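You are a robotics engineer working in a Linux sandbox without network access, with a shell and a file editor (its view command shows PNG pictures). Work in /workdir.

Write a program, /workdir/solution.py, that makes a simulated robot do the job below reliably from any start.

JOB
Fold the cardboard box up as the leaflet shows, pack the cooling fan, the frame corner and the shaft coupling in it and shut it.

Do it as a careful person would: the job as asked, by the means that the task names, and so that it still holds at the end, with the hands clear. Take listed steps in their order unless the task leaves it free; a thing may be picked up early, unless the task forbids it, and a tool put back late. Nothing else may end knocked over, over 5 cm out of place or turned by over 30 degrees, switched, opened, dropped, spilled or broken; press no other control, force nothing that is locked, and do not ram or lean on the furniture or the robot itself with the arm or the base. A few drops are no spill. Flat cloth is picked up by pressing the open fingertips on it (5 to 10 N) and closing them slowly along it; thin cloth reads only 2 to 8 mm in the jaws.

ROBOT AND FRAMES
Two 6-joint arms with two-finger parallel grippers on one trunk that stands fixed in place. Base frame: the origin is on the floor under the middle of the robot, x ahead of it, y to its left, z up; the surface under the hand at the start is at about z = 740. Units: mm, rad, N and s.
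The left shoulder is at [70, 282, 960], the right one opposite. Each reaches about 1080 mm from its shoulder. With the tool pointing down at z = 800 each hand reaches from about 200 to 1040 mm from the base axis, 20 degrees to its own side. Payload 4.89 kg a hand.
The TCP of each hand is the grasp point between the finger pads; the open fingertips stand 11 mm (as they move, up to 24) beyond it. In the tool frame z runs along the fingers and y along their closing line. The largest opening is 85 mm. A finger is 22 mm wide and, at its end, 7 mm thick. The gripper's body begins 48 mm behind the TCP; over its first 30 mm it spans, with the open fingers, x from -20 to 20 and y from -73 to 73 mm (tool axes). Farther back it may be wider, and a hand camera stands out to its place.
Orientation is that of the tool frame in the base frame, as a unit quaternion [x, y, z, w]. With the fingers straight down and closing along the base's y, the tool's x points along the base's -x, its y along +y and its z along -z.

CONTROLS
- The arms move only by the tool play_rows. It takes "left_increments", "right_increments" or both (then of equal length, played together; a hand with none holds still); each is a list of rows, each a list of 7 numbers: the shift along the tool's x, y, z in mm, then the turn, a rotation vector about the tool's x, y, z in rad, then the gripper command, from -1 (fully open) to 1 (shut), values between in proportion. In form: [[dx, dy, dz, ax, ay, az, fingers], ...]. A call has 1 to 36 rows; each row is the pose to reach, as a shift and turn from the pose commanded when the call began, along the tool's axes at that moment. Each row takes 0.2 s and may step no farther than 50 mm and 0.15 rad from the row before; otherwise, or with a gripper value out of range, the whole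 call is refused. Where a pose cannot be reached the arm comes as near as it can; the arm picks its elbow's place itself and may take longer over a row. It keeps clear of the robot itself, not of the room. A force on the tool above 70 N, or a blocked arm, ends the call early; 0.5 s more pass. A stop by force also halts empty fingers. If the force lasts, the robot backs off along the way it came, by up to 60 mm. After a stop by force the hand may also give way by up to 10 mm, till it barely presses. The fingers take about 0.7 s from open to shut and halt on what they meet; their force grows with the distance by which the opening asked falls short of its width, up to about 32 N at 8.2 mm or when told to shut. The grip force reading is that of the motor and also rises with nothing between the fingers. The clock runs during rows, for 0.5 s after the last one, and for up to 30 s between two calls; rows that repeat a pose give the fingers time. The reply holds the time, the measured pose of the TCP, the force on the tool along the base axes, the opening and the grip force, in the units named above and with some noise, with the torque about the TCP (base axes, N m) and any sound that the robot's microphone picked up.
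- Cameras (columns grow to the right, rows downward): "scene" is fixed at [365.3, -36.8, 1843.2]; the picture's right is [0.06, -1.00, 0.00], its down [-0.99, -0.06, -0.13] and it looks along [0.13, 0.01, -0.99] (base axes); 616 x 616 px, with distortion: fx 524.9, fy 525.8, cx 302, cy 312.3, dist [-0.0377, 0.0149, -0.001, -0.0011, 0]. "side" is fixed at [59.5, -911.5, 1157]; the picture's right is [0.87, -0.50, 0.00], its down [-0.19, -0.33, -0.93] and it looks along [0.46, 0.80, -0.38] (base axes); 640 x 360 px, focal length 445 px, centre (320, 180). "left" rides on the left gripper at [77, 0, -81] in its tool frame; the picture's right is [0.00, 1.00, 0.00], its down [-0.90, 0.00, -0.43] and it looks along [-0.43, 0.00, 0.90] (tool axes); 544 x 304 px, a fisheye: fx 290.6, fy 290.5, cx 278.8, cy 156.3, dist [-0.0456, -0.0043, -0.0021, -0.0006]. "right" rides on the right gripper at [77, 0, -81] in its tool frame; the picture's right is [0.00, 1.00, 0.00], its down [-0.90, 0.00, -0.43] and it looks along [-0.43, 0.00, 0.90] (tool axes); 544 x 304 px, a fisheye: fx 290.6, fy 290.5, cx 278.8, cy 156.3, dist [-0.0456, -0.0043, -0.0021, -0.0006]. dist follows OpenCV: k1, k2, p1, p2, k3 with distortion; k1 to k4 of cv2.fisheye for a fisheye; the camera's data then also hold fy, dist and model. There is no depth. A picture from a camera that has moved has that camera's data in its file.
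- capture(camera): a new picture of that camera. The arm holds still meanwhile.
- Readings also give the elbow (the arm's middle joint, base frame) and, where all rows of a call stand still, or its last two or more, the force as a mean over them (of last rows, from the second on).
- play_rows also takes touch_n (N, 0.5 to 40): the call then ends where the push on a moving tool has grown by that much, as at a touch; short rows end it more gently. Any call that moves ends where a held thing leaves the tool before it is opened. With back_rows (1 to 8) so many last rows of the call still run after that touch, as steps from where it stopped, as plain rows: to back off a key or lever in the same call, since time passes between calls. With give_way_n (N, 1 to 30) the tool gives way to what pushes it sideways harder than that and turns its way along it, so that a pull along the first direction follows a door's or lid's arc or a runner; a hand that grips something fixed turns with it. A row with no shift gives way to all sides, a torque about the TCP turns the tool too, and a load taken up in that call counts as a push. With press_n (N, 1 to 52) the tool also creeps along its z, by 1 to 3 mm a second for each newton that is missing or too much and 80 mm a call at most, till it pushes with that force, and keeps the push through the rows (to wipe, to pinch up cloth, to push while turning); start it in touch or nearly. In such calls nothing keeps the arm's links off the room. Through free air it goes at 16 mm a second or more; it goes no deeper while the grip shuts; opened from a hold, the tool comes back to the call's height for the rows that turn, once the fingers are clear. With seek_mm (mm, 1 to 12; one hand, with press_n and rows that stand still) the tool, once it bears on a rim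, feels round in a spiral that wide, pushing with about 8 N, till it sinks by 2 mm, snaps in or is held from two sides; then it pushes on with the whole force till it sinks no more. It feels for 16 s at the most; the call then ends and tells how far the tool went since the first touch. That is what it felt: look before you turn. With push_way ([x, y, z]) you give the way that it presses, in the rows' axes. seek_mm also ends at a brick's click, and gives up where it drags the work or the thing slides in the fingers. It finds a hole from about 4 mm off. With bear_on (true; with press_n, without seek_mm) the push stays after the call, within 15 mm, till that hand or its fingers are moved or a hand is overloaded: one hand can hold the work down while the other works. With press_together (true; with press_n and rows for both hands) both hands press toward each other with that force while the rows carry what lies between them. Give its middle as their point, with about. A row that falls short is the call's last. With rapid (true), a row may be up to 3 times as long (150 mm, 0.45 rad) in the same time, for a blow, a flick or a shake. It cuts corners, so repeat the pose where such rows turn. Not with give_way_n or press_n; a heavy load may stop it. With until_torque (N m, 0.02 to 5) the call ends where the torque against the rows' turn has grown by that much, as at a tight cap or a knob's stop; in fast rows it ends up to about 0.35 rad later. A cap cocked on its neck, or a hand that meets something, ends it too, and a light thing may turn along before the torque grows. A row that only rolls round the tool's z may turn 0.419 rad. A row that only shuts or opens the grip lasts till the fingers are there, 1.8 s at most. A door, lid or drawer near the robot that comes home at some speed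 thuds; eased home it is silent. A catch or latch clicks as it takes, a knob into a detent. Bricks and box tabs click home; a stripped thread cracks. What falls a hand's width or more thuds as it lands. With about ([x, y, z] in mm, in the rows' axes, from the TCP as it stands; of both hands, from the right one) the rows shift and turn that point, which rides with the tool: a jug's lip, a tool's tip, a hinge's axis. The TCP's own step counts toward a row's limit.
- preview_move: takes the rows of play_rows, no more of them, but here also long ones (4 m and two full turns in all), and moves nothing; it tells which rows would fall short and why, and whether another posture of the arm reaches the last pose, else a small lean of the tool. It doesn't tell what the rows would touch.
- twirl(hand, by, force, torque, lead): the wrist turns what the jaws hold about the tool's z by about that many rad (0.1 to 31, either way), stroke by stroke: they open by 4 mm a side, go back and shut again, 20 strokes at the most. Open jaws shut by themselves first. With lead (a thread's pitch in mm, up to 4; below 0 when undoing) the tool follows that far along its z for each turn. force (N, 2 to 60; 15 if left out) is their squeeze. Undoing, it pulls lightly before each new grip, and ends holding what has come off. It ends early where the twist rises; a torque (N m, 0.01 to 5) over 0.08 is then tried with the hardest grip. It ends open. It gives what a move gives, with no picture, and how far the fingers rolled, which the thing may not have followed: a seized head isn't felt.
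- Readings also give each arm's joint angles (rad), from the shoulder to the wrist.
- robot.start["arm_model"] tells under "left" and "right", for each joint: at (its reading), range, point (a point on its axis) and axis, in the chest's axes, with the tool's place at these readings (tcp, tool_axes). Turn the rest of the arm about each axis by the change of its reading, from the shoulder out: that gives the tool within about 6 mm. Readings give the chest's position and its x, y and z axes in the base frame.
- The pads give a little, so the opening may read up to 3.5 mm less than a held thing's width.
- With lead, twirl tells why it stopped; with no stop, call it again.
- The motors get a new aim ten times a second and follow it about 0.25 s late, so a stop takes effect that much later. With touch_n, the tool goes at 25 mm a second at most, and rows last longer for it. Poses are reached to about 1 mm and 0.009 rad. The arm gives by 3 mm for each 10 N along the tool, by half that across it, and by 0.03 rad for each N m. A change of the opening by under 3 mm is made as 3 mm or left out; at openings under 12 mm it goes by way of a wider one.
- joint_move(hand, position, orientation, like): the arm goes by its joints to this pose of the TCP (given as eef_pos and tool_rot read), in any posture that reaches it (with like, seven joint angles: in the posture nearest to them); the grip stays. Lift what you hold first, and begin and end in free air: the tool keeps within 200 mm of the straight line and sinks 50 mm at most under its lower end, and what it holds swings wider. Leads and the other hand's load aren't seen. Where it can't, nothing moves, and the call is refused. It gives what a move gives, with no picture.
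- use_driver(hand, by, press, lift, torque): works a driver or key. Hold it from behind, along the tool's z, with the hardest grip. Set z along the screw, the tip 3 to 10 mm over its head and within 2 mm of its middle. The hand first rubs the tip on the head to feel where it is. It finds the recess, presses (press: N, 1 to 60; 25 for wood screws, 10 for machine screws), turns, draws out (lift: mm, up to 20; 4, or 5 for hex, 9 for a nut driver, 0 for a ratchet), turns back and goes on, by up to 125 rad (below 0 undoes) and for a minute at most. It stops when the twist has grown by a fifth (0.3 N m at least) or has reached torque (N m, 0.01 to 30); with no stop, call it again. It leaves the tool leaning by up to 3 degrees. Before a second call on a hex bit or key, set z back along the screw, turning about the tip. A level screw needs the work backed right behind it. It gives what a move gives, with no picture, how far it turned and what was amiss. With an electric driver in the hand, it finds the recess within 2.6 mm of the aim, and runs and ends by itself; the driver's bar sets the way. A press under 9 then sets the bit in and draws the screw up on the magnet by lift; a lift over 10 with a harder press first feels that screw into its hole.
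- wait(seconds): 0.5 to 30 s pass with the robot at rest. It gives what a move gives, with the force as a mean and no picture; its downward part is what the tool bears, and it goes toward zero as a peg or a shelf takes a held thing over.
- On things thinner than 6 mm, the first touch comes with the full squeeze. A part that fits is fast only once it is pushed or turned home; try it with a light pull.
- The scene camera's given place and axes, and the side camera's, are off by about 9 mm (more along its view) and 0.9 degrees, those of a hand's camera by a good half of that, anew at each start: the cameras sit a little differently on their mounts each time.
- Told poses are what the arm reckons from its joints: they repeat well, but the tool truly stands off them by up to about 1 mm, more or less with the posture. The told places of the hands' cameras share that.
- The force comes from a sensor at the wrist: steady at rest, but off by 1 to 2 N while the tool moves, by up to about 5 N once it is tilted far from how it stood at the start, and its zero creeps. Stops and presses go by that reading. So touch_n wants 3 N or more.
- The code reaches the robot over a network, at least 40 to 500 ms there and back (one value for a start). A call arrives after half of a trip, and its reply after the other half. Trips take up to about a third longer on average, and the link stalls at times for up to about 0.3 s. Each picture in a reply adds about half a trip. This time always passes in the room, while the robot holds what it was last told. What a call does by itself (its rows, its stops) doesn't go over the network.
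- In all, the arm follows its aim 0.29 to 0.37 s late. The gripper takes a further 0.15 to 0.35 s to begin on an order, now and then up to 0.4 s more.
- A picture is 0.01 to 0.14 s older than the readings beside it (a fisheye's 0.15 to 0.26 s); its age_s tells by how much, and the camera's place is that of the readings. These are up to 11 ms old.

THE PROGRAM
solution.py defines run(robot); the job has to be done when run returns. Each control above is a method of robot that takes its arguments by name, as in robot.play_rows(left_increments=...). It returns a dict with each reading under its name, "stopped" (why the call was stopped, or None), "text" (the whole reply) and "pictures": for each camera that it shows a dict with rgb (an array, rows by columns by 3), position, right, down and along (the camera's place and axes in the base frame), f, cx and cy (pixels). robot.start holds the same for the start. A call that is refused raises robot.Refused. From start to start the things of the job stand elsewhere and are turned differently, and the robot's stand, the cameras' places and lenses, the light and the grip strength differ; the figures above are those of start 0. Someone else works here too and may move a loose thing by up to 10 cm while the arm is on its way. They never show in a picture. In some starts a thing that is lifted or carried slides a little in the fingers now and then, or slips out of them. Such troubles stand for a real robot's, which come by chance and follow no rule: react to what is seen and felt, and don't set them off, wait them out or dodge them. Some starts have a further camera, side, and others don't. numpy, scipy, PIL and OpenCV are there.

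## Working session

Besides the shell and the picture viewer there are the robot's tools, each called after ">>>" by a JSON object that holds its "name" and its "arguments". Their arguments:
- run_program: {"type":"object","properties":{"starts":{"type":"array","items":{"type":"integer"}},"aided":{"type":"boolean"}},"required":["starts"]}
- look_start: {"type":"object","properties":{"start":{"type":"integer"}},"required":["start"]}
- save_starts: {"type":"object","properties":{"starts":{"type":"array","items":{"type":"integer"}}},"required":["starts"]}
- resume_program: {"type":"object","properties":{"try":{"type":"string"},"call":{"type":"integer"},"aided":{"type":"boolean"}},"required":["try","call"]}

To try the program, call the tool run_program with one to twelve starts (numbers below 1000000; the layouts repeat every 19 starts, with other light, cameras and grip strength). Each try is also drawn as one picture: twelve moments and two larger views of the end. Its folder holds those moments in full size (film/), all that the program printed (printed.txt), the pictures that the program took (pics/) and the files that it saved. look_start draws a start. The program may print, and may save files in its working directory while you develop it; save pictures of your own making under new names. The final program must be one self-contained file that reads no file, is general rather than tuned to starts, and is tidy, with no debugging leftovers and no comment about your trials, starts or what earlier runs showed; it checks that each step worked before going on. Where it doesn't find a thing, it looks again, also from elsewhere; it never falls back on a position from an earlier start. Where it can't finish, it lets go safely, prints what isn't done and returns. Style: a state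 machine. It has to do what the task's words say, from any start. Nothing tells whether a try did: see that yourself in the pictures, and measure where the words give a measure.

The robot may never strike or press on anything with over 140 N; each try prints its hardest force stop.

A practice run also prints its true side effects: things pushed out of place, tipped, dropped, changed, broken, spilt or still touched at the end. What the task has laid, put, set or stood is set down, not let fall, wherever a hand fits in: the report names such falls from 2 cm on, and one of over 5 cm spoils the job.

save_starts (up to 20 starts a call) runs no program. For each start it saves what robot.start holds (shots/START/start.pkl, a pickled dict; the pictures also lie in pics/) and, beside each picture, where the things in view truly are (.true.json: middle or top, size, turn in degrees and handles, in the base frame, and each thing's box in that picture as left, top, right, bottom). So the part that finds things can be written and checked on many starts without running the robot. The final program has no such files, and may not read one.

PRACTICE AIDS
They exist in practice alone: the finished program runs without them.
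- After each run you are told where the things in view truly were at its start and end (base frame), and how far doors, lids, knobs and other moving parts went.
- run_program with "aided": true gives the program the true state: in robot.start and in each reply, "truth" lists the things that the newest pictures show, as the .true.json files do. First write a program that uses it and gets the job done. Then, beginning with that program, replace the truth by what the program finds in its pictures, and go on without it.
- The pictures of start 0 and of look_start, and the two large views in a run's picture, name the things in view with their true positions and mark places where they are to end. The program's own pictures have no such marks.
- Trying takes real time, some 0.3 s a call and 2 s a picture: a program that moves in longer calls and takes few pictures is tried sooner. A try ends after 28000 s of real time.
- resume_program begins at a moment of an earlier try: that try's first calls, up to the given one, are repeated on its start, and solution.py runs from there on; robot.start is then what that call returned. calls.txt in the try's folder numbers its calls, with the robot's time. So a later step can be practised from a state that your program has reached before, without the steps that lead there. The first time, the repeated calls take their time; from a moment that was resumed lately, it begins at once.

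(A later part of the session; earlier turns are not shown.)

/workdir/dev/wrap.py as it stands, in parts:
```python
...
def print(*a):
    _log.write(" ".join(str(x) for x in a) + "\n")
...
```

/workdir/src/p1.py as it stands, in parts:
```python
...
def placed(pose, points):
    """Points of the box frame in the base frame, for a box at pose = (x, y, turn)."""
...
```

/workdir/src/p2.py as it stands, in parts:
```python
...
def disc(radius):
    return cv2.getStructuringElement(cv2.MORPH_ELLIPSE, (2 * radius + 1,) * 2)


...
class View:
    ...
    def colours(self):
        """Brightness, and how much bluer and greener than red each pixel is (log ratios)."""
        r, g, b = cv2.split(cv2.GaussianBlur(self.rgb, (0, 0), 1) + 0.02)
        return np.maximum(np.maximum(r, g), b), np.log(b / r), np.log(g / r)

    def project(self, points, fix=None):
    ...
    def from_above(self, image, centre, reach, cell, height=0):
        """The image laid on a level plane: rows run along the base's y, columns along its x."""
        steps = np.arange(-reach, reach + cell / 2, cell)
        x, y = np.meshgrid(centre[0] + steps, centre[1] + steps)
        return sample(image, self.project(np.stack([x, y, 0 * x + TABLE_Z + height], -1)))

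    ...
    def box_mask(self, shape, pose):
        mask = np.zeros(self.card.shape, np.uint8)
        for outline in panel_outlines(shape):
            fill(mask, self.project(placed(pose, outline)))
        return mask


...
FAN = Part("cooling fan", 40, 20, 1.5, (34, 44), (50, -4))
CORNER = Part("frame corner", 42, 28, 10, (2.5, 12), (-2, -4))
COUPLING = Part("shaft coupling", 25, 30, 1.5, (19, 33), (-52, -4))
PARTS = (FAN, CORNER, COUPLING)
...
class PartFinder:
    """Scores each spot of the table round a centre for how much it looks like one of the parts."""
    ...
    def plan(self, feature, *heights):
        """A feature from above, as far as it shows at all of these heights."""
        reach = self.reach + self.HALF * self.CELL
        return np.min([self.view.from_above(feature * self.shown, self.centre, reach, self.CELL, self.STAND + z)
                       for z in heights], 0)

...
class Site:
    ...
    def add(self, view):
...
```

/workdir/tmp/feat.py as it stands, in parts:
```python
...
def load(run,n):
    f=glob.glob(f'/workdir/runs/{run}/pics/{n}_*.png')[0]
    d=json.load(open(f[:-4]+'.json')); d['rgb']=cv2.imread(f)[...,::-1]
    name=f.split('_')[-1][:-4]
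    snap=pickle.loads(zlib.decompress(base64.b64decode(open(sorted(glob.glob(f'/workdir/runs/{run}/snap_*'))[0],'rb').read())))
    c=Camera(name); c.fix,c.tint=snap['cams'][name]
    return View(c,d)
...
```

View /workdir/tmp/a.png

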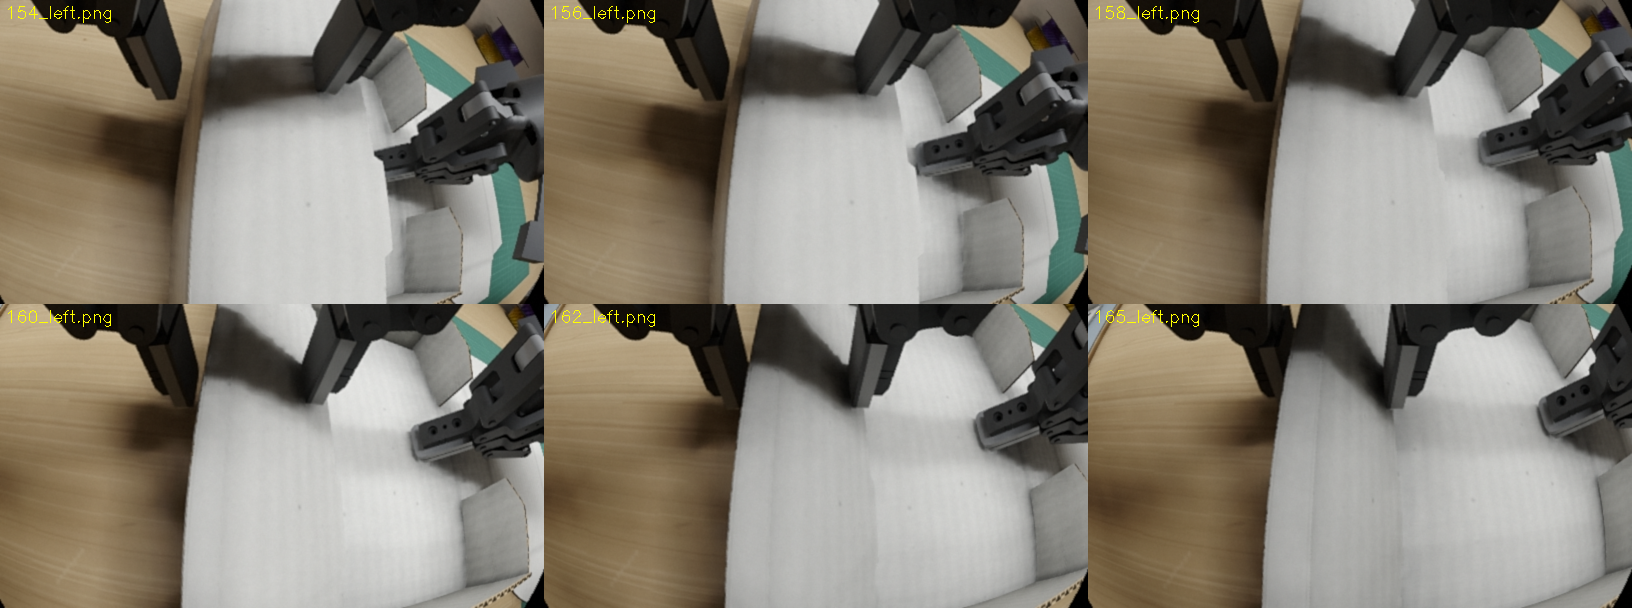

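```bash
cd /workdir; python3 - <<'P'
from PIL import Image
import glob
W=Image.new('RGB',(616+544*2,616*2))
for k,(s,n) in enumerate(((16,'284'),(26,'304'))):
    L=sorted(glob.glob(f'runs/053_start{s}/pics/*left.png'))
    W.paste(Image.open(f'runs/053_start{s}/pics/002_scene.png'),(0,616*k)); W.paste(Image.open(L[1]),(616,616*k)); W.paste(Image.open(L[2]),(616,616*k+308)); W.paste(Image.open(L[3]),(1160,616*k))
    W.paste(Image.open(f'runs/053_start{s}/pics/{n}_left.png'),(1160,616*k+308))
W.save('tmp/a.png')
P
sed -n 1,135p src/p2.py
```

```text
# ---------------------------------------------------------------------------------------------
# Seeing

def sample(image, uv):
    uv = np.asarray(uv, np.float32)
    grid = uv if uv.ndim == 3 else uv[None]
    out = cv2.remap(image, grid[..., 0], grid[..., 1], cv2.INTER_LINEAR)
    return out if uv.ndim == 3 else out[0]


def fill(mask, polygon, value=1):
    cv2.fillPoly(mask, [np.round(np.asarray(polygon) * 16).astype(np.int32)], value, shift=4)


def disc(radius):
    return cv2.getStructuringElement(cv2.MORPH_ELLIPSE, (2 * radius + 1,) * 2)


class Camera:
    """What is learnt of a camera: the error of its mount (mm, mrad) and the colour of white in it."""

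    def __init__(self, name):
        self.name, self.fix, self.tint = name, np.zeros(6), None
        self.spread = [9, 9, 14, 12, 12, 12] if name == "scene" else [4, 4, 5, 7, 7, 7]


class View:
    """A picture, scaled so that the card is white, with the place it was taken from."""

    def __init__(self, camera, picture):
        self.camera, self.data = camera, picture
        self.position = np.array(picture["position"], float)
        self.axes = np.array([picture[k] for k in ("right", "down", "along")], float)
        rgb = np.asarray(picture["rgb"], np.float32)
        least = cv2.blur(rgb, (5, 5)).min(2)
        white = np.median(rgb[least >= np.percentile(least, 97)], 0)
        self.white = white if camera.tint is None else camera.tint * (white / camera.tint).max()
        self.rgb = (rgb / self.white).astype(np.float32)
        smooth = cv2.GaussianBlur(self.rgb, (0, 0), 0.6)
        low, high = smooth.min(2), smooth.max(2)
        neutral = np.minimum(low / 0.4, 1) - 2.5 * (high - low) / (high + 0.1)
        self.card = low - high / 2 + neutral / 2
        self.lit = (high > 0.25).astype(np.float32)
        self.whiteness = np.clip((neutral - 0.68) * 5, -1, 1) * self.lit

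    def colours(self):
        """Brightness, and how much bluer and greener than red each pixel is (log ratios)."""
        r, g, b = cv2.split(cv2.GaussianBlur(self.rgb, (0, 0), 1) + 0.02)
        return np.maximum(np.maximum(r, g), b), np.log(b / r), np.log(g / r)

    def project(self, points, fix=None):
        fix = self.camera.fix if fix is None else fix
        d = (np.asarray(points, float) - self.position) @ self.axes.T - fix[:3]
        x, y, z = np.moveaxis(d @ Rotation.from_rotvec(fix[3:] / 1000).as_matrix(), -1, 0)
        data = self.data
        k = data.get("dist", np.zeros(5))
        if data.get("model") == "fisheye":
            r = np.maximum(np.hypot(x, y), 1e-9)
            t = np.minimum(np.arctan2(r, z), 1.45)
            scale = t * (1 + t**2 * (k[0] + t**2 * (k[1] + t**2 * (k[2] + t**2 * k[3])))) / r
            a, b = x * scale, y * scale
        else:
            z = np.maximum(z, np.hypot(x, y) / 1.3)
            a, b = x / z, y / z
            r2 = a * a + b * b
            g = 1 + r2 * (k[0] + r2 * (k[1] + r2 * k[4]))
            a, b = (a * g + 2 * k[2] * a * b + k[3] * (r2 + 2 * a * a),
                    b * g + k[2] * (r2 + 2 * b * b) + 2 * k[3] * a * b)
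        return np.stack([data["cx"] + data["f"] * a, data["cy"] + data.get("fy", data["f"]) * b], -1)

    def from_above(self, image, centre, reach, cell, height=0):
        """The image laid on a level plane: rows run along the base's y, columns along its x."""
        steps = np.arange(-reach, reach + cell / 2, cell)
        x, y = np.meshgrid(centre[0] + steps, centre[1] + steps)
        return sample(image, self.project(np.stack([x, y, 0 * x + TABLE_Z + height], -1)))

    def cast(self, points):
        """Where points of the base frame seem to lie on the table."""
        ray = points - self.position
        return (self.position + ray * (TABLE_Z - self.position[2]) / ray[:, 2:])[:, :2]

    def facing(self, pose, axes, point):
        """The sine of the angle at which a panel is seen; negative from its outer side."""
        return unit(self.position - placed(pose, point)) @ turn(ZZ, pose[2]) @ axes[:, 2]

    def box_mask(self, shape, pose):
        mask = np.zeros(self.card.shape, np.uint8)
        for outline in panel_outlines(shape):
            fill(mask, self.project(placed(pose, outline)))
        return mask


def search_box(views, shape, guess, reach, sweep):
    """Coarse pose of the box near a guess, by matching its silhouette with what is card-white."""
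    cell, half = 4, 90
    plans = [view.from_above(view.whiteness, guess, reach + half * cell, cell, CARD) for view in views]
    outlines = panel_outlines(shape)
    best = (-np.inf, guess)
    for angle in guess[2] + np.arange(-sweep, sweep + 1, 3):
        scores = 0
        for view, plan in zip(views, plans):
            inside = np.zeros((2 * half + 1,) * 2, np.uint8)
            for outline in outlines:
                seen = view.cast(placed((guess[0], guess[1], angle), outline))
                fill(inside, (seen - guess[:2]) / cell + half)
            ring = cv2.dilate(inside, disc(5)) - inside
            template = inside / max(inside.sum(), 1) - ring / max(ring.sum(), 1)
            scores = scores + cv2.matchTemplate(plan, template.astype(np.float32), cv2.TM_CCORR)
        _, score, _, at = cv2.minMaxLoc(scores)
        if score > best[0]:
            best = (score, np.r_[guess[:2] + np.array(at) * cell - reach, wrap(angle)])
    return best[1]


def scan_crease(views, shape, pose, name, angles):
    """The angle of one crease at which the box's silhouette best covers what is card-white."""
    scores = [sum((view.whiteness * view.box_mask({**shape, name: angle}, pose)).sum() for view in views)
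              for angle in angles]
    return angles[int(np.argmax(scores))]


class EdgeMatch:
    """Points of the box's silhouette in a view, each with the card's edge found near it."""

    def __init__(self, view, shape, pose, span):
        self.view = view
        frames = panel_frames(shape)
        mask = view.box_mask(shape, pose)
        names, flat, at, normals = [], [], [], []
        for name, (points, ways) in EDGES.items():
            R, t = frames[name]
            facing = view.facing(pose, R, points.mean(0) @ R.T + t)
            if abs(facing) > 0.15 and name != "floor":
                face = points + ZZ * np.sign(facing) * CARD / 2
                seen, ahead = (view.project(placed(pose, p @ R.T + t)) for p in (face, face + ways))
```

View /workdir/tmp/a.png

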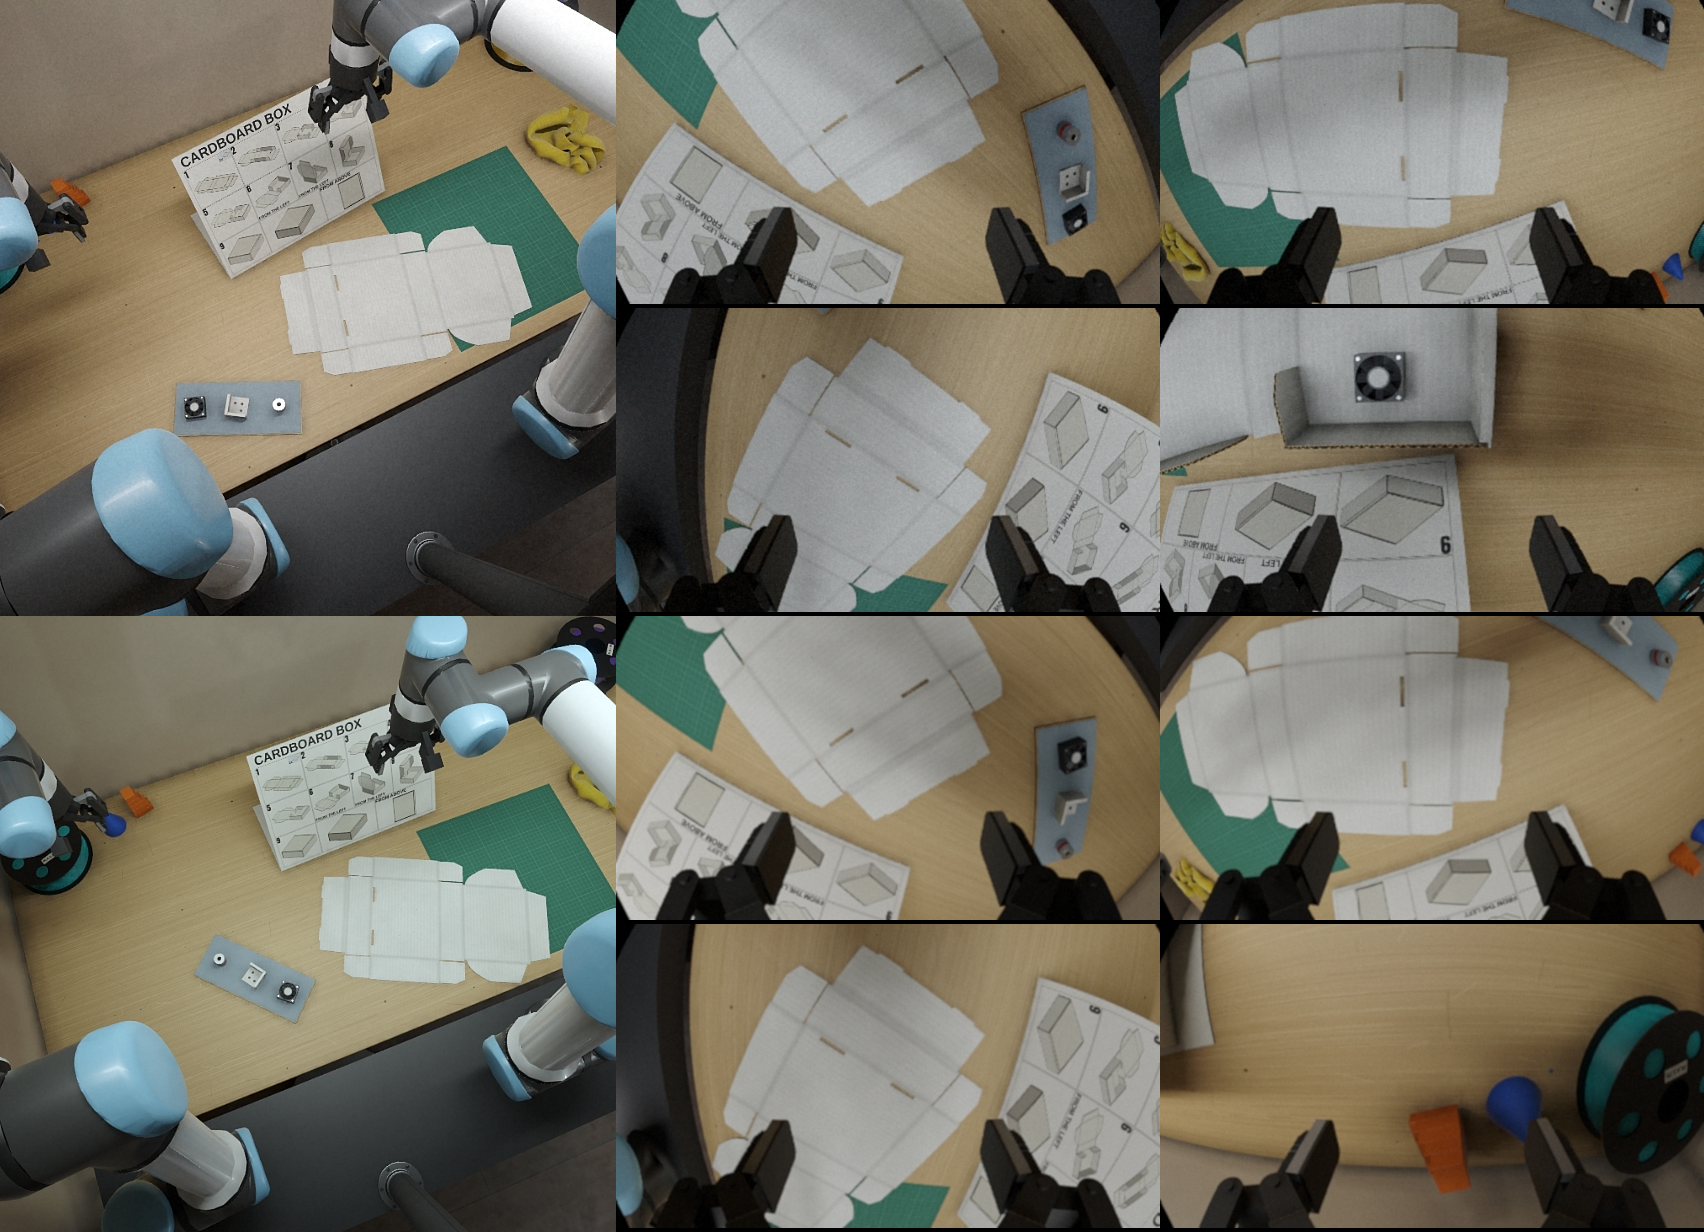

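```bash
cd /workdir; cat tmp/feat.py tmp/ev.py; ls runs/053_start16/ runs/053_start16/pics | head -30; cat runs/053_start16/pics/284_left.json | head -c 600; ls shots | wc -l
```

```text
import sys,json,glob,pickle,zlib,base64,cv2,numpy as np
exec(open('src/p1.py').read()+open('src/p2.py').read())
def load(run,n):
    f=glob.glob(f'/workdir/runs/{run}/pics/{n}_*.png')[0]
    d=json.load(open(f[:-4]+'.json')); d['rgb']=cv2.imread(f)[...,::-1]
    name=f.split('_')[-1][:-4]
    snap=pickle.loads(zlib.decompress(base64.b64decode(open(sorted(glob.glob(f'/workdir/runs/{run}/snap_*'))[0],'rb').read())))
    c=Camera(name); c.fix,c.tint=snap['cams'][name]
    return View(c,d)
if __name__=='__main__':
    v=load('047_start18',327); print(v.white,v.camera.tint)
    pf=PartFinder(v,np.zeros(v.card.shape,np.uint8),(420,172),170)
    value,blue,green=v.colours()
    print(np.percentile(blue,35))
    for p in [(270,150),(300,200),(270,175),(280,160),(265,165),(250,175),(100,150),(290,80)]: print(p,value[p[1],p[0]],blue[p[1],p[0]],green[p[1],p[0]])
    im=np.hstack([v.data['rgb'][...,::-1]/255,cv2.applyColorMap(np.clip((blue+.5)*320,0,255).astype(np.uint8),cv2.COLORMAP_JET)/255,np.dstack([pf.grey]*3)])
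    cv2.imwrite('tmp/a.png',im*255)
import sys; sys.path.insert(0,'tmp')
from feat import *
import re,os
# corner truth from logs
for d in sorted(glob.glob('runs/04[1-9]_start*')):
    run=d.split('/')[1]
    if not glob.glob(d+'/snap_*'): continue
    m=[re.search(r'sight frame corner \w+ (\S+) \[(.*?)\] \S+ err \[(.*?)\]',l) for l in open(d+'/log.txt')]
    m=[x for x in m if x]
    if not m: continue
    T=np.array(m[0][2].split(),float)-np.array(m[0][3].split(),float)
    out=[]
    for f in sorted(glob.glob(d+'/pics/*_left.json'),key=lambda f:int(os.path.basename(f).split('_')[0])):
        j=json.load(open(f)); p=np.array(j['position'])
        c=p[:2]+np.array(j['along'][:2])/-j['along'][2]*(p[2]-740)
        if np.linalg.norm(c-T)>(110 if p[2]<1010 else 230): continue
        v=load(run,os.path.basename(f).split('_')[0])
        s=PartFinder(v,np.zeros(v.card.shape,np.uint8),T,120).find(CORNER)
        out.append(f"{s.score:.2f}/{np.linalg.norm(s.at-T):.0f}@{p[2]-740:.0f}")
    print(run,*out[:14])
runs/053_start16/:
calls.txt
film
film.png
log.txt
pics
printed.txt
snap_102_FRONT_WALL.b64
snap_115_INNER_WALL.b64
snap_11_FAR_SIDE.b64
snap_135_BACK_WALL.b64
snap_151_FAR_WING.b64
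snap_167_FLAP.b64
snap_178_NEAR_WING.b64
snap_207_STAND.b64
snap_223_PACK.b64
snap_239_PACK.b64
snap_247_PACK.b64
snap_257_PACK.b64
snap_267_PACK.b64
snap_277_PACK.b64
snap_28_NEAR_SIDE.b64
snap_47_BACK_EARS.b64
snap_80_FRONT_EARS.b64
solution.py

runs/053_start16/pics:
000_left.json
000_left.png
000_right.json
{"position": [482.2, 86.5, 986.2], "right": [-0.0014, 1.0, 0.0024], "down": [0.9021, 0.0001, 0.4316], "along": [0.4316, 0.0028, -0.9021], "f": 290.6, "cx": 278.8, "cy": 156.3, "fy": 290.5, "dist": [-0.0456, -0.0043, -0.0021, -0.0006], "model": "fisheye", "age_s": 0.179}19
```

```bash
cd /workdir; for s in 12 20 63; do echo "#### $s"; grep -B6 -A22 -m1 "^PACK: " runs/053_start$s/log.txt | grep -v " fit " | cut -c1-150 | sed 's/ R \[.*//' ; done
```

```text
#### 12
    #202 500s L [-0.9 -0.4 60.6] F[-0.3 -0.2 -0.2] w66    
    #203 503s L [-0.3  0.  15.9] F[ 0.1  0.5 -0.3] w66    
    #204 505s L [-0.2 -0.2  7.9] F[ 0.3 -0.3  0.3] w66 stopped in row 6 (left hand): touch   
    #205 506s L [-0.2 -0.  10.3] F[-0.3  0.1 -0.8] w48    
    #206 509s L [-0.3  0.3 10.8] F[ 0.1  0.6 -0.7] w40    
    #207 510s L [-0.4 -0.  80.4] F[ 0.2 -0.1 -0.9] w0 stopped in row 5 (left hand): the held thing left the tool   
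PACK: stopped in row 5 (left hand): the held thing left the tool; the commanded pose is now the measured one
    #208 512s L [-0.2  0.3 80.5] F[ 0.3  0.2 -1. ] w0    
    #209 514s L [-247.3  368.5  129.8] F[ 0.3  0.2 -0.8] w0
    #210 518s L [-40.   89.6 235.1] F[ 0.1  0.6 -0.8] w85
== PACK #212 518s pics 38 
    #213 520s L [476.4 -28.7 170.5] F[ 0.5  0.4 -0.9] w85    
    #215 524s L [340.8 380.8 155.2] F[ 0.5 -0.2 -0.2] w85    
  sight cooling fan left 0.99 [359.5 381.2] 20.556045532226562 err [5.5 0.2] yaw 21.0
    #217 528s L [-0.  -0.7 59.7] F[0.1 0.2 0. ] w70    
    #218 530s L [-0.3 -0.  16.3] F[-0.7  0.8 -0.5] w70    
    #219 532s L [0.1 0.6 7.9] F[0.2 0.7 0.7] w70 stopped in row 7 (left hand): touch   
    #220 534s L [-0.  -0.2 16.6] F[ 0.2  0.7 -0.8] w52    
    #221 536s L [-0.1 -0.  17.4] F[-0.1  0.3 -0.9] w40    
    #222 538s L [-0.1 -0.4 89. ] F[ 0.1 -0.1 -1.5] w40    
    #223 543s L [48.  -6.  90.3] F[-0.4  0.3 -0.7] w40    
    #225 545s L [48.6 -5.8 89.8] F[-0.2  0.6 -0.8] w40    
    #227 549s L [48.5 -5.9 24.9] F[ 0.4 -0.2  0. ] w40    
    #228 551s L [48.6 -6.3 12.6] F[0.5 0.2 0.6] w40 stopped in row 9 (left hand): touch   
#### 20
    #245 628s L [-0.2 -0.1 16. ] F[ 0.7  0.1 -0.3] w68    
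    #246 630s L [-0.3  0.2  8.3] F[0.7 0.  0.3] w68 stopped in row 7 (left hand): touch   
    #247 632s L [ 0.   0.3 18.8] F[ 0.8  0.3 -0.3] w51    
    #248 634s L [ 0.4  0.3 17.6] F[ 0.6 -0.6  1.4] w6    
    #249 636s L [ 0.1 -0.1 89.7] F[ 1.1  0.1 -0.3] w6    
    #250 641s L [-4.6 -4.1 90.1] F[ 0.5 -0.3  0. ] w0 stopped in row 21 (left hand): the held thing left the tool   
PACK: stopped in row 21 (left hand): the held thing left the tool; the commanded pose is now the measured one
    #251 642s L [  12.  -436.8   90.1] F[ 0.6 -0.2 -0.1] w0    
    #252 645s L [ -4.7  -4.  140.3] F[ 0.9 -0.2 -0.7] w0
    #253 647s L [-40.4  89.9 234.9] F[ 0.5 -0.5 -0.7] w85
== PACK #255 647s pics 47 
    #256 650s L [ 519.7 -231.9  170.1] F[ 0.7  0.1 -0.1] w85    
== PACK #257 650s pics 48 
    #258 654s L [448.  264.4 154.3] F[ 0.5 -0.3 -0.4] w85    
  sight shaft coupling left 0.85 [496. 264.] 0 err [ 0. -2.] yaw -137.0
    #260 656s L [-0.3 -0.6 60.1] F[ 0.6 -0.4 -0.5] w51    
    #261 659s L [ 0.4 -0.2 16.2] F[0.4 0.2 0. ] w51    
    #262 661s L [ 0.7 -0.3  7.9] F[ 0.9 -0.4  0.2] w51 stopped in row 7 (left hand): touch   
    #263 663s L [-0.   0.5 10.6] F[ 0.8 -0.5 -0.6] w33    
    #264 665s L [-0.5 -0.1 10.1] F[ 0.5 -0.9  0.9] w24    
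    #265 667s L [-1.1  0.  81.6] F[ 0.6 -0.5 -0.5] w24    
    #266 673s L [-51.6  -3.8  81.7] F[ 0.6  0.  -0.6] w24    
    #268 677s L [-51.   -3.7  16.3] F[ 1.   0.2 -0.1] w24    
    #269 679s L [-50.9  -3.8   5.4] F[ 0.9 -0.2  0.4] w24 stopped in row 8 (left hand): touch   
    #270 682s L [-51.   -3.8   6.7] F[ 0.6 -0.2  0.1] w38    
    #271 683s L [-52.4  -4.  110.1] F[ 0.5 -0.3 -0.6] w38    
#### 63
    #261 604s L [-1.1 -0.3 16.3] F[-0.5 -1.2  0.2] w51    
    #262 606s L [-0.4 -0.3  7.6] F[ 0.1 -1.1  1. ] w51 stopped in row 7 (left hand): touch   
    #263 608s L [-0.5 -0.3 10.1] F[-0.5 -1.4 -0.1] w33    
    #264 610s L [-0.6 -0.3  9.3] F[-0.6 -1.7 -0.2] w25    
    #265 612s L [ 0.1  0.3 81.2] F[-0.9 -1.8 -0.9] w25    
    #266 614s L [-71.7 126.1  81.2] F[-0.8 -1.6  0.2] w0 stopped in row 11 (left hand): the held thing left the tool   
PACK: stopped in row 11 (left hand): the held thing left the tool; the commanded pose is now the measured one
    #267 616s L [  38.8 -250.    81.2] F[-0.7 -0.7 -0.1] w0    
    #268 618s L [-71.3 125.6 131.2] F[-0.4 -1.7 -0.3] w0
    #269 620s L [-40.4  90.1 234.8] F[ 0.  -1.5  0. ] w85
== PACK #271 620s pics 50 
    #272 622s L [480.7 -28.8 169.8] F[-0.4 -0.4  0.3] w85    
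    #274 624s L [414.4  97.  154.2] F[-0.1 -1.7  0.1] w85    
  sight shaft coupling left 0.00 [460.6  96.7] 0 err [  7.6 -54.3] yaw -167.0
    #276 626s L [392.3  96.4 225.4] F[-1.3 -0.9 -0.3] w85    
  sight shaft coupling left 0.00 [460.6  96.7] 0 err [  7.6 -54.3] yaw -167.0
    #278 628s L [454.5 231.  270.1] F[-0.5 -1.7  0.4] w85    
  sight cooling fan left 0.19 [ 441.2 -189.3] 21 err [-139.8 -155.3] yaw -91.0
  sight cooling fan scene 0.42 [564.2 148.2] 42 err [-16.8 182.2] yaw -91.0
  sight frame corner left 0.49 [745.7 152.7] -6 err [219.7 204.7] yaw -91.0
  sight frame corner scene 0.47 [768.2 133.2] -6 err [242.2 185.2] yaw -91.0
  sight shaft coupling left 0.89 [458.  144.1] -45.0 err [ 5.  -6.9] yaw -167.0
  sight shaft coupling scene 0.91 [480.2 122.7] 0.0 err [ 27.2 -28.3] yaw -167.0
    #281 631s L [433.2 122.  154.4] F[ 0.3 -0.8 -0.1] w85    
  sight shaft coupling left 0.00 [480.2 122.7] 0 err [ 27.2 -28.3] yaw -167.0
    #283 633s L [413.4 123.4 225.7] F[ 0.1 -1.7  0.3] w85    
  sight shaft coupling left 0.00 [480.2 122.7] 0 err [ 27.2 -28.3] yaw -167.0
    #285 635s L [454.1 330.4 270.1] F[ 0.1 -1.7 -0.3] w85    
```

```bash
cd /workdir; awk '/^    #285/{f=1} f' runs/053_start63/log.txt | grep -v " fit " | grep -v "sight [cf]" | cut -c1-150 | sed 's/ R \[.*//' | head -48; ls runs/053_start63/pics | grep png | tail -32 | tr '\n' ' '
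```

```text
    #285 635s L [454.1 330.4 270.1] F[ 0.1 -1.7 -0.3] w85    
  sight shaft coupling left 0.89 [458.8 135.1] -45.0 err [  5.8 -15.9] yaw -167.0
  sight shaft coupling scene 0.55 [231.9 499.9] 0.0 err [-221.1  348.9] yaw -167.0
    #288 639s L [413.  135.4 154.8] F[ 0.2 -0.9  0.1] w85    
  sight shaft coupling left 0.00 [458.8 135.1] 0 err [  5.8 -15.9] yaw -167.0
    #290 640s L [391.3 135.6 225. ] F[-0.1 -1.2  0.4] w85    
  sight shaft coupling left 0.97 [465.5 148.6] 0.0 err [12.5 -2.4] yaw -167.0
    #292 642s L [419.4 148.  154.9] F[-0.8 -0.9  0.3] w85    
  sight shaft coupling left 0.99 [467.  149.3] 0.0 err [14.  -1.7] yaw -167.0
    #294 644s L [ 0.4  0.6 61.1] F[ 0.1 -1.5  0.8] w70    
    #295 647s L [-0.1  0.  15.8] F[ 0.2 -1.4  0.2] w70    
    #296 648s L [ 0.3 -0.3  7.8] F[ 0.  -0.2  1.5] w70 stopped in row 6 (left hand): touch   
    #297 650s L [-0.  -0.2 16.5] F[-0.9 -1.3 -0.9] w52    
    #298 652s L [ 0.1 -0.1 15.7] F[-0.9 -1.  -0.5] w0    
PACK: the shaft coupling is not in the left hand
    #299 655s L [-67.2 177.4 130. ] F[-1.3 -1.  -0.5] w0
    #300 657s L [-40.2  89.1 234.3] F[-0.1 -0.5  0.2] w85
== PACK #302 657s pics 64 
    #303 659s L [481.  -28.4 170.8] F[ 0.  -1.1 -0.1] w85    
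    #305 661s L [421.1 149.4 154.7] F[-0.5 -1.4  1. ] w85    
  sight shaft coupling left 0.00 [467.  149.3] 0 err [41.  19.3] yaw 123.0
    #307 663s L [399.7 148.7 224.7] F[ 0.1 -1.1 -0.1] w85    
  sight shaft coupling left 0.00 [467.  149.3] 0 err [41.  19.3] yaw 123.0
    #309 665s L [454.1 231.7 269.6] F[-0.1 -1.3 -0.1] w85    
  sight shaft coupling left 0.86 [426.6 127.2] -45.0 err [ 0.6 -2.8] yaw 123.0
  sight shaft coupling scene 0.79 [708.8 333.6] -39.80556869506836 err [282.8 203.6] yaw 123.0
    #312 668s L [380.8 126.5 155.2] F[ 0.5 -0.4  0.4] w85    
  sight shaft coupling left 0.99 [432.6 128.7] -45.0 err [ 6.6 -1.3] yaw 123.0
    #314 671s L [-0.   0.5 60. ] F[ 0.8 -0.8  0.2] w70    
    #315 674s L [-0.3  0.6 16.1] F[ 0.6 -1.   0.8] w70    
    #316 676s L [-0.5  0.3  7.6] F[ 0.5 -1.6  1.7] w70 stopped in row 7 (left hand): touch   
    #317 677s L [ 0.4 -0.6 16.4] F[ 0.6 -1.3 -0.4] w52    
    #318 679s L [-0.2  0.1 15.6] F[ 0.5 -1.1  0. ] w30    
    #319 681s L [-0.1 -0.2 87.4] F[ 0.5 -1.6 -0.6] w30    
    #320 684s L [-52.2  -3.9  87.4] F[-0.1 -0.4 -0.4] w30    
    #322 687s L [-52.2  -4.1  23. ] F[-0.4 -1.2 -0.1] w30    
    #323 688s L [-52.5  -4.2  18.8] F[-0.1 -0.6  1.5] w30 stopped in row 4 (left hand): touch   
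    #324 691s L [-52.5  -4.2  20.4] F[-0.4 -0.6  1. ] w44    
    #325 692s L [-51.9  -4.3 110.5] F[-0.2 -0.8 -0.9] w44    
    #326 694s L [480.6 -29.  170. ] F[-0.5 -1.1  0.5] w85    
== SHUT #327 694s pics 72 
    #329 696s L [-40.2  90.  234.2] F[-0.8 -0.4 -0.3] w85    
    #332 701s L [  0.  105.4  65.2] F[ 0.8 -1.8  0.7] w60
    #333 702s L [-0.4 93.6 42.6] F[ 0.3 -1.4 -0.4] w60
    #334 709s
    #335 713s L [ -0.3  77.9 127.4] F[ 0.3 -2.1  1.6] w60  lid=57 lid flap=56  
    #336 715s L [ -0.2  73.7 109.4] F[0.6 0.6 2.5] w60
    #337 718s L [-0.4 68.9 97. ] F[0.8 2.8 3. ] w60
285_left.png 293_right.png 300_left.png 302_left.png 314_left.png 315_right.png 317_left.png 319_left.png 321_left.png 323_left.png 324_scene.png 326_left.png 328_left.png 330_left.png 331_scene.png 333_left.png 335_left.png 337_left.png 345_left.png 346_right.png 348_left.png 350_left.png 352_left.png 354_left.png 355_scene.png 357_left.png 365_right.png 371_left.png 374_left.png 375_right.png 390_left.png 391_right.png 
```

```bash
cd /workdir; python3 tmp/m.py 053_start63 3 1 319 321 323 333 335 337 350 357 371 2>&1 | tail -3; cat tmp/m.py
```

```text
import sys,cv2,numpy as np,glob
run=sys.argv[1]; cols=int(sys.argv[2]); z=float(sys.argv[3])
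ims=[]
for n in sys.argv[4:]:
    f=glob.glob(f'/workdir/runs/{run}*/pics/{n}_*.png')[0]
    im=cv2.resize(cv2.imread(f)[::-1,::-1],None,fx=z,fy=z,interpolation=cv2.INTER_CUBIC); cv2.putText(im,f.split('/')[-1],(5,18),0,.55,(0,255,255),1); ims.append(im)
while len(ims)%cols: ims.append(ims[0]*0)
cv2.imwrite('/workdir/tmp/a.png',np.vstack([np.hstack(ims[i:i+cols]) for i in range(0,len(ims),cols)]))
```

View /workdir/tmp/a.png

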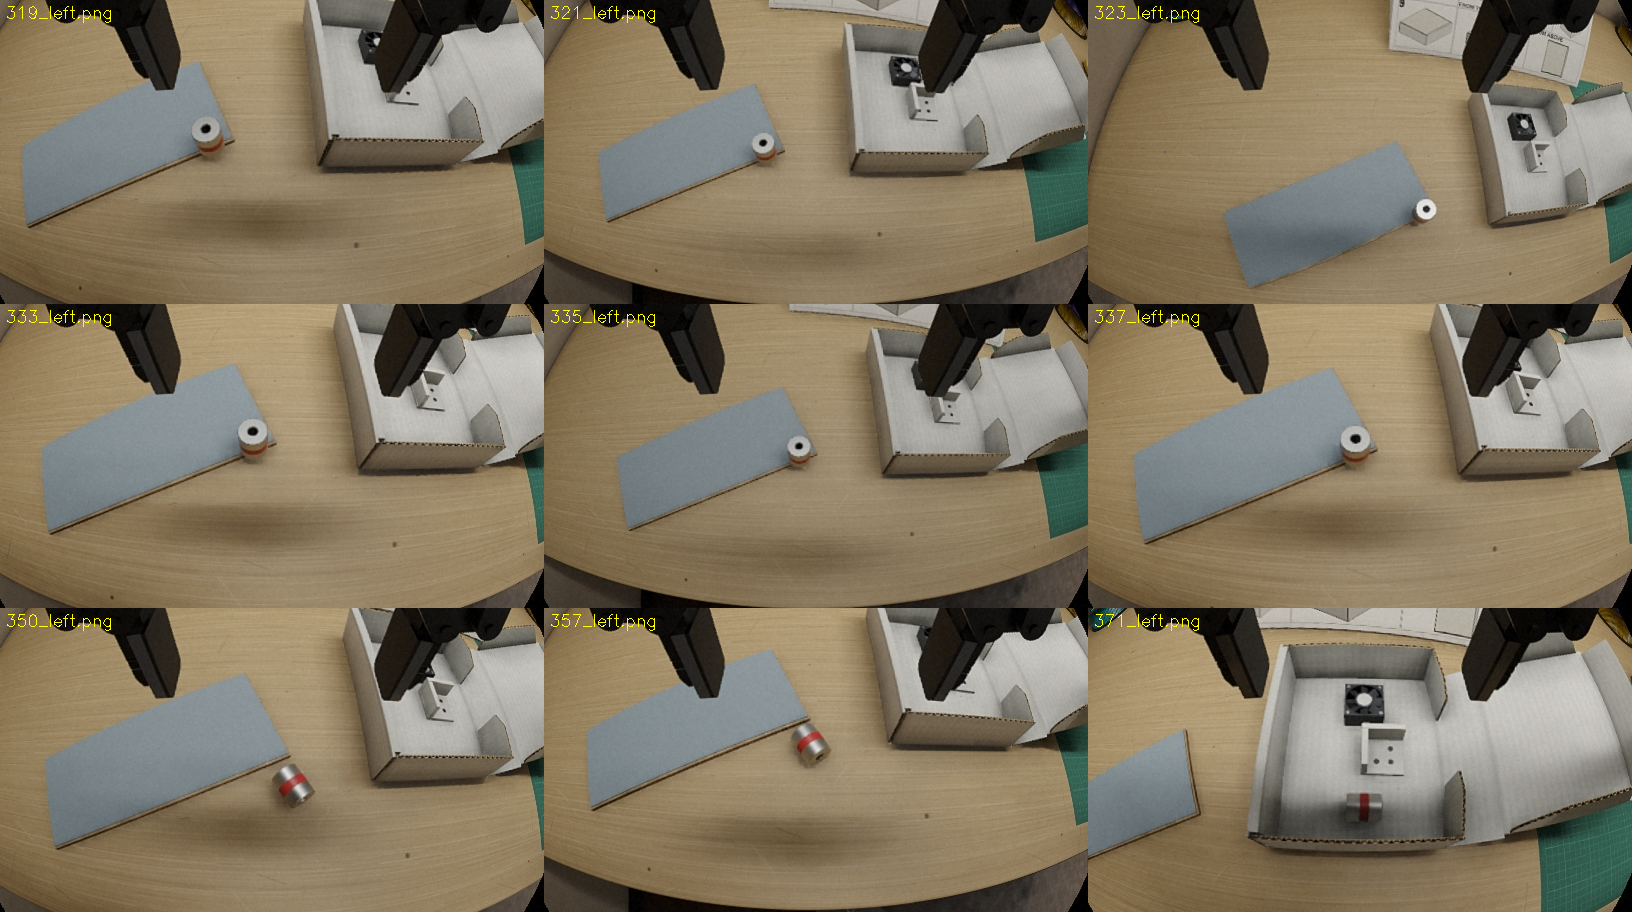

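```bash
cd /workdir; cat > tmp/ds.py <<'E'
# dataset of (run, picture, pose, shape, truth of parts)
import sys; sys.path.insert(0,'tmp')
from feat import *
import re,os
def snap(f): return pickle.loads(zlib.decompress(base64.b64decode(open(f,'rb').read())))
def dataset(pat='runs/0[45]*_start*'):
    out=[]
    for d in sorted(glob.glob(pat)):
        run=d.split('/')[1]
        s0=glob.glob(d+'/snap_*_FAR_SIDE.b64')
        if not s0 or not os.path.exists(d+'/log.txt'): continue
        s0=min(s0,key=lambda f:int(f.split('_')[-3]))
        if int(s0.split('_')[-3])==0: continue
        log=open(d+'/log.txt').read(); T={}
        for p in PARTS:
            m=re.search(rf'sight {p.name} \w+ (\S+) \[(.*?)\] \S+ err \[(.*?)\]',log)
            if m: T[p.name]=np.array(m[2].split(),float)-np.array(m[3].split(),float)
        if len(T)<3: continue
        pics=sorted(glob.glob(d+'/pics/*.png'),key=lambda f:int(os.path.basename(f).split('_')[0]))
        num=lambda f:os.path.basename(f).split('_')[0]
        S=snap(s0)['plain']
        sv=[f for f in pics if num(f)!='000' and 'right' not in f][:4]
        for f in sv: out.append(('survey',run,num(f),S['pose'],{},T))
        pk=sorted(glob.glob(d+'/snap_*_PACK.b64'),key=lambda f:int(f.split('_')[-2]))
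        if pk:
            S=snap(pk[0])['plain']; seen=set()
            for f in pics:
                if 'left' not in f: continue
                j=json.load(open(f[:-4]+'.json')); p=np.array(j['position'])
                if abs(p[2]-987)<4 and int(num(f))>150:
                    c=p[:2]+(122,0)
                    near=[n for n in T if np.linalg.norm(T[n]-c)<65]
                    key=near[0] if near else None
                    if key in seen and key: continue
                    seen.add(key); out.append(('close' if key else 'other',run,num(f),S['pose'],S['shape'],{key:T[key]} if key else T))
    return out
def maps(pf,part):
    return np.max([s for a,s in {FAN:pf.fan,CORNER:pf.corner,COUPLING:pf.coupling}[part]()],0)
def one(item):
    kind,run,n,pose,shape,T=item
    v=load(run,n); hid=cv2.dilate(v.box_mask(shape,pose),disc(3))
    centre,reach=(placed(pose,(30,260)),400) if kind=='survey' else (v.position[:2]+(122,0),170)
    pf=PartFinder(v,hid,centre,reach); res=[]
    for part in PARTS:
        if part.name not in T: continue
        m=maps(pf,part); ys,xs=np.indices(m.shape); P=np.dstack([xs,ys])*pf.CELL-pf.reach+pf.centre
        dist=np.linalg.norm(P-T[part.name],axis=2); r=32 if v.camera.name=='scene' else 24
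        t=m[dist<r].max() if (dist<r).any() else -1; k=np.where(dist<r+8,-9,m).argmax()
        e=dist.flat[np.where(dist<r,m,-9).argmax()]
        res.append((kind,run,n,v.camera.name,part.name,float(t),float(m.flat[k]),P.reshape(-1,2)[k].round(),e))
    return res
if __name__=='__main__':
    from multiprocessing import Pool
    cv2.setNumThreads(1)
    D=dataset(); print(len(D),len({d[1] for d in D}))
    with Pool(8) as p: R=sum(p.map(one,D),[])
    pickle.dump(R,open('tmp/R.pkl','wb'))
    q=lambda a:' '.join(f'{x:.2f}' for x in np.percentile(a,[0,5,25,50,95,100]))
    for part in PARTS:
        r=[x for x in R if x[4]==part.name]
        c=[x for x in r if x[0]=='close']; s=[x for x in r if x[0]=='survey']
        best={}; 
        for x in s: b=best.setdefault(x[1],[-1,-1]); b[0]=max(b[0],x[5]); b[1]=max(b[1],x[6])
        print(part.name,'\n close true',q([x[5] for x in c]),'| false',q([x[6] for x in c]),'| err',q([x[8] for x in c]),'| other false',q([x[6] for x in r if x[0]=='other']))
        print(' scene true',q([x[5] for x in s if x[3]=='scene']),'| false',q([x[6] for x in s if x[3]=='scene']),'| left false',q([x[6] for x in s if x[3]=='left']))
        print(' survey best true',q([b[0] for b in best.values()]),'wrong:',[(k[:3]+k[9:],round(b[0],2),round(b[1],2)) for k,b in best.items() if b[1]>b[0]-0.03])
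        print(' low close',[(x[1][:3]+x[1][9:],x[2],round(x[5],2)) for x in sorted(c,key=lambda x:x[5])[:4]])
        print(' high false',[(x[1][:3]+x[1][9:],x[2],round(x[6],2),*map(int,x[7])) for x in sorted(r,key=lambda x:-x[6])[:5]])
E
nproc; time python3 tmp/ds.py
```

```text
2
219 34
cooling fan 
 close true 0.77 0.80 0.88 0.93 1.02 1.07 | false 0.19 0.22 0.25 0.28 0.34 0.42 | err 0.20 0.54 0.91 1.73 2.60 2.62 | other false 0.14 0.14 0.19 0.31 0.41 0.42
 scene true 0.61 0.67 0.72 0.76 0.92 0.92 | false 0.31 0.33 0.44 0.48 0.63 0.68 | left false 0.16 0.22 0.22 0.23 0.35 0.37
 survey best true 0.69 0.69 0.72 0.76 0.92 0.92 wrong: []
 low close [('04815', '249', 0.77), ('05332', '250', 0.79), ('0485', '265', 0.84), ('05320', '268', 0.84)]
 high false [('05363', '002', 0.68, 766, -155), ('04710', '002', 0.64, 677, -374), ('05326', '002', 0.63, 841, -382), ('0477', '002', 0.62, 842, -398), ('0475', '002', 0.58, 753, 438)]
frame corner 
 close true 0.55 0.66 0.68 0.70 0.78 0.79 | false 0.10 0.11 0.18 0.21 0.28 0.28 | err 0.36 0.41 0.81 1.25 3.26 3.42 | other false 0.04 0.04 0.09 0.19 0.49 0.50
 scene true 0.21 0.22 0.26 0.27 0.82 0.84 | false 0.44 0.46 0.47 0.48 0.50 0.54 | left false 0.01 0.13 0.38 0.44 0.53 0.65
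 survey best true 0.38 0.50 0.64 0.68 0.82 0.84 wrong: [('04816', 0.38, 0.48), ('05316', 0.39, 0.48)]
 low close [('0470', '285', 0.55), ('05323', '264', 0.66), ('0484', '297', 0.67), ('0481', '274', 0.68)]
 high false [('0471', '011', 0.65, 674, -16), ('0481', '011', 0.64, 674, -16), ('04813', '011', 0.57, 714, -104), ('05341', '011', 0.54, 712, -140), ('05341', '002', 0.54, 258, -258)]
shaft coupling 
 close true 0.72 0.81 0.85 0.85 0.87 0.87 | false 0.05 0.05 0.06 0.08 0.23 0.23 | err 0.20 0.22 0.96 1.35 2.25 2.39 | other false 0.15 0.15 0.27 0.52 0.72 0.73
 scene true 0.11 0.11 0.17 0.28 0.47 0.65 | false 0.17 0.18 0.19 0.21 0.41 0.52 | left false 0.15 0.18 0.20 0.20 0.31 0.44
 survey best true 0.14 0.29 0.63 0.70 0.83 0.85 wrong: [('0474', 0.14, 0.33), ('0484', 0.14, 0.33), ('05326', 0.52, 0.52)]
 low close [('0476', '272', 0.72), ('0473', '312', 0.82), ('0485', '300', 0.84), ('05332', '284', 0.85)]
 high false [('05326', '304', 0.73, 916, 341), ('05326', '320', 0.72, 920, 346), ('05326', '322', 0.69, 951, 347), ('05326', '359', 0.56, 932, 334), ('05326', '357', 0.54, 900, 330)]
real	0m41.863s
user	1m6.155s
sys	0m14.892s
```

```bash
cd /workdir; cat > tmp/sc.py <<'E'
from ds import *
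D=[d for d in dataset('runs/053_start*')+dataset('runs/047_start*') if d[2]=='002'][:16]
tiles=[]
for kind,run,n,pose,shape,T in D:
    v=load(run,n); pf=PartFinder(v,cv2.dilate(v.box_mask(shape,pose),disc(3)),placed(pose,(30,260)),400)
    value,blue,green=v.colours(); c=T['frame corner']
    pl=lambda im:v.from_above(np.ascontiguousarray(im,np.float32),c,140,1.4,10)
    bl=pf.plan(cv2.erode(blue * (green < blue + 0.03) * (value > 0.3), disc(2)), 0)
    mid=(T['frame corner']+T['cooling fan'])/2; uv=v.project(np.r_[mid,747]).astype(int); uc=v.project(np.r_[c,752]).astype(int)
    print(run,'board est %.2f'%np.percentile(bl[bl>0.02],80),'true %.2f %.2f v%.2f'%(blue[uv[1],uv[0]],green[uv[1],uv[0]],value[uv[1],uv[0]]),'corner %.2f'%blue[uc[1],uc[0]],'wood %.2f'%np.percentile(blue,35))
    tiles.append(np.hstack([pl(v.rgb)[...,::-1],np.dstack([pl(pf.grey)]*3)]))
cv2.imwrite('tmp/a.png',255*np.vstack([np.hstack(tiles[i:i+4]) for i in range(0,16,4)]))
E
PYTHONPATH=$PYTHONPATH:tmp python3 tmp/sc.py
```

```text
053_start12 board est 0.23 true 0.01 0.03 v0.56 corner -0.16 wood -0.40
053_start16 board est 0.35 true 0.15 0.08 v0.66 corner -0.02 wood -0.23
053_start20 board est 0.15 true 0.07 0.05 v0.51 corner 0.12 wood -0.34
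053_start23 board est 0.22 true 0.16 0.10 v0.69 corner 0.04 wood -0.32
053_start26 board est 0.30 true 0.15 0.09 v0.71 corner -0.01 wood -0.26
053_start32 board est 0.23 true 0.02 0.01 v0.95 corner 0.07 wood -0.30
053_start41 board est 0.47 true 0.11 0.06 v0.61 corner -0.04 wood -0.25
053_start57 board est 0.28 true 0.03 0.02 v0.46 corner -0.02 wood -0.25
053_start63 board est 0.18 true 0.02 0.01 v0.95 corner 0.16 wood -0.21
053_start8 board est 0.36 true 0.18 0.10 v0.67 corner -0.00 wood -0.24
047_start0 board est 0.22 true 0.17 0.10 v0.64 corner -0.01 wood -0.30
047_start1 board est 0.19 true 0.19 0.11 v0.75 corner 0.03 wood -0.15
047_start10 board est 0.15 true 0.07 0.05 v0.48 corner 0.04 wood -0.30
047_start11 board est 0.27 true 0.09 0.06 v0.74 corner -0.03 wood -0.28
047_start18 board est 0.35 true 0.09 0.04 v0.67 corner -0.04 wood -0.12
047_start2 board est 0.44 true 0.19 0.11 v0.72 corner 0.00 wood -0.18[ WARN:0@2.017] global loadsave.cpp:1063 imwrite_ Unsupported depth image for selected encoder is fallbacked to CV_8U.
```

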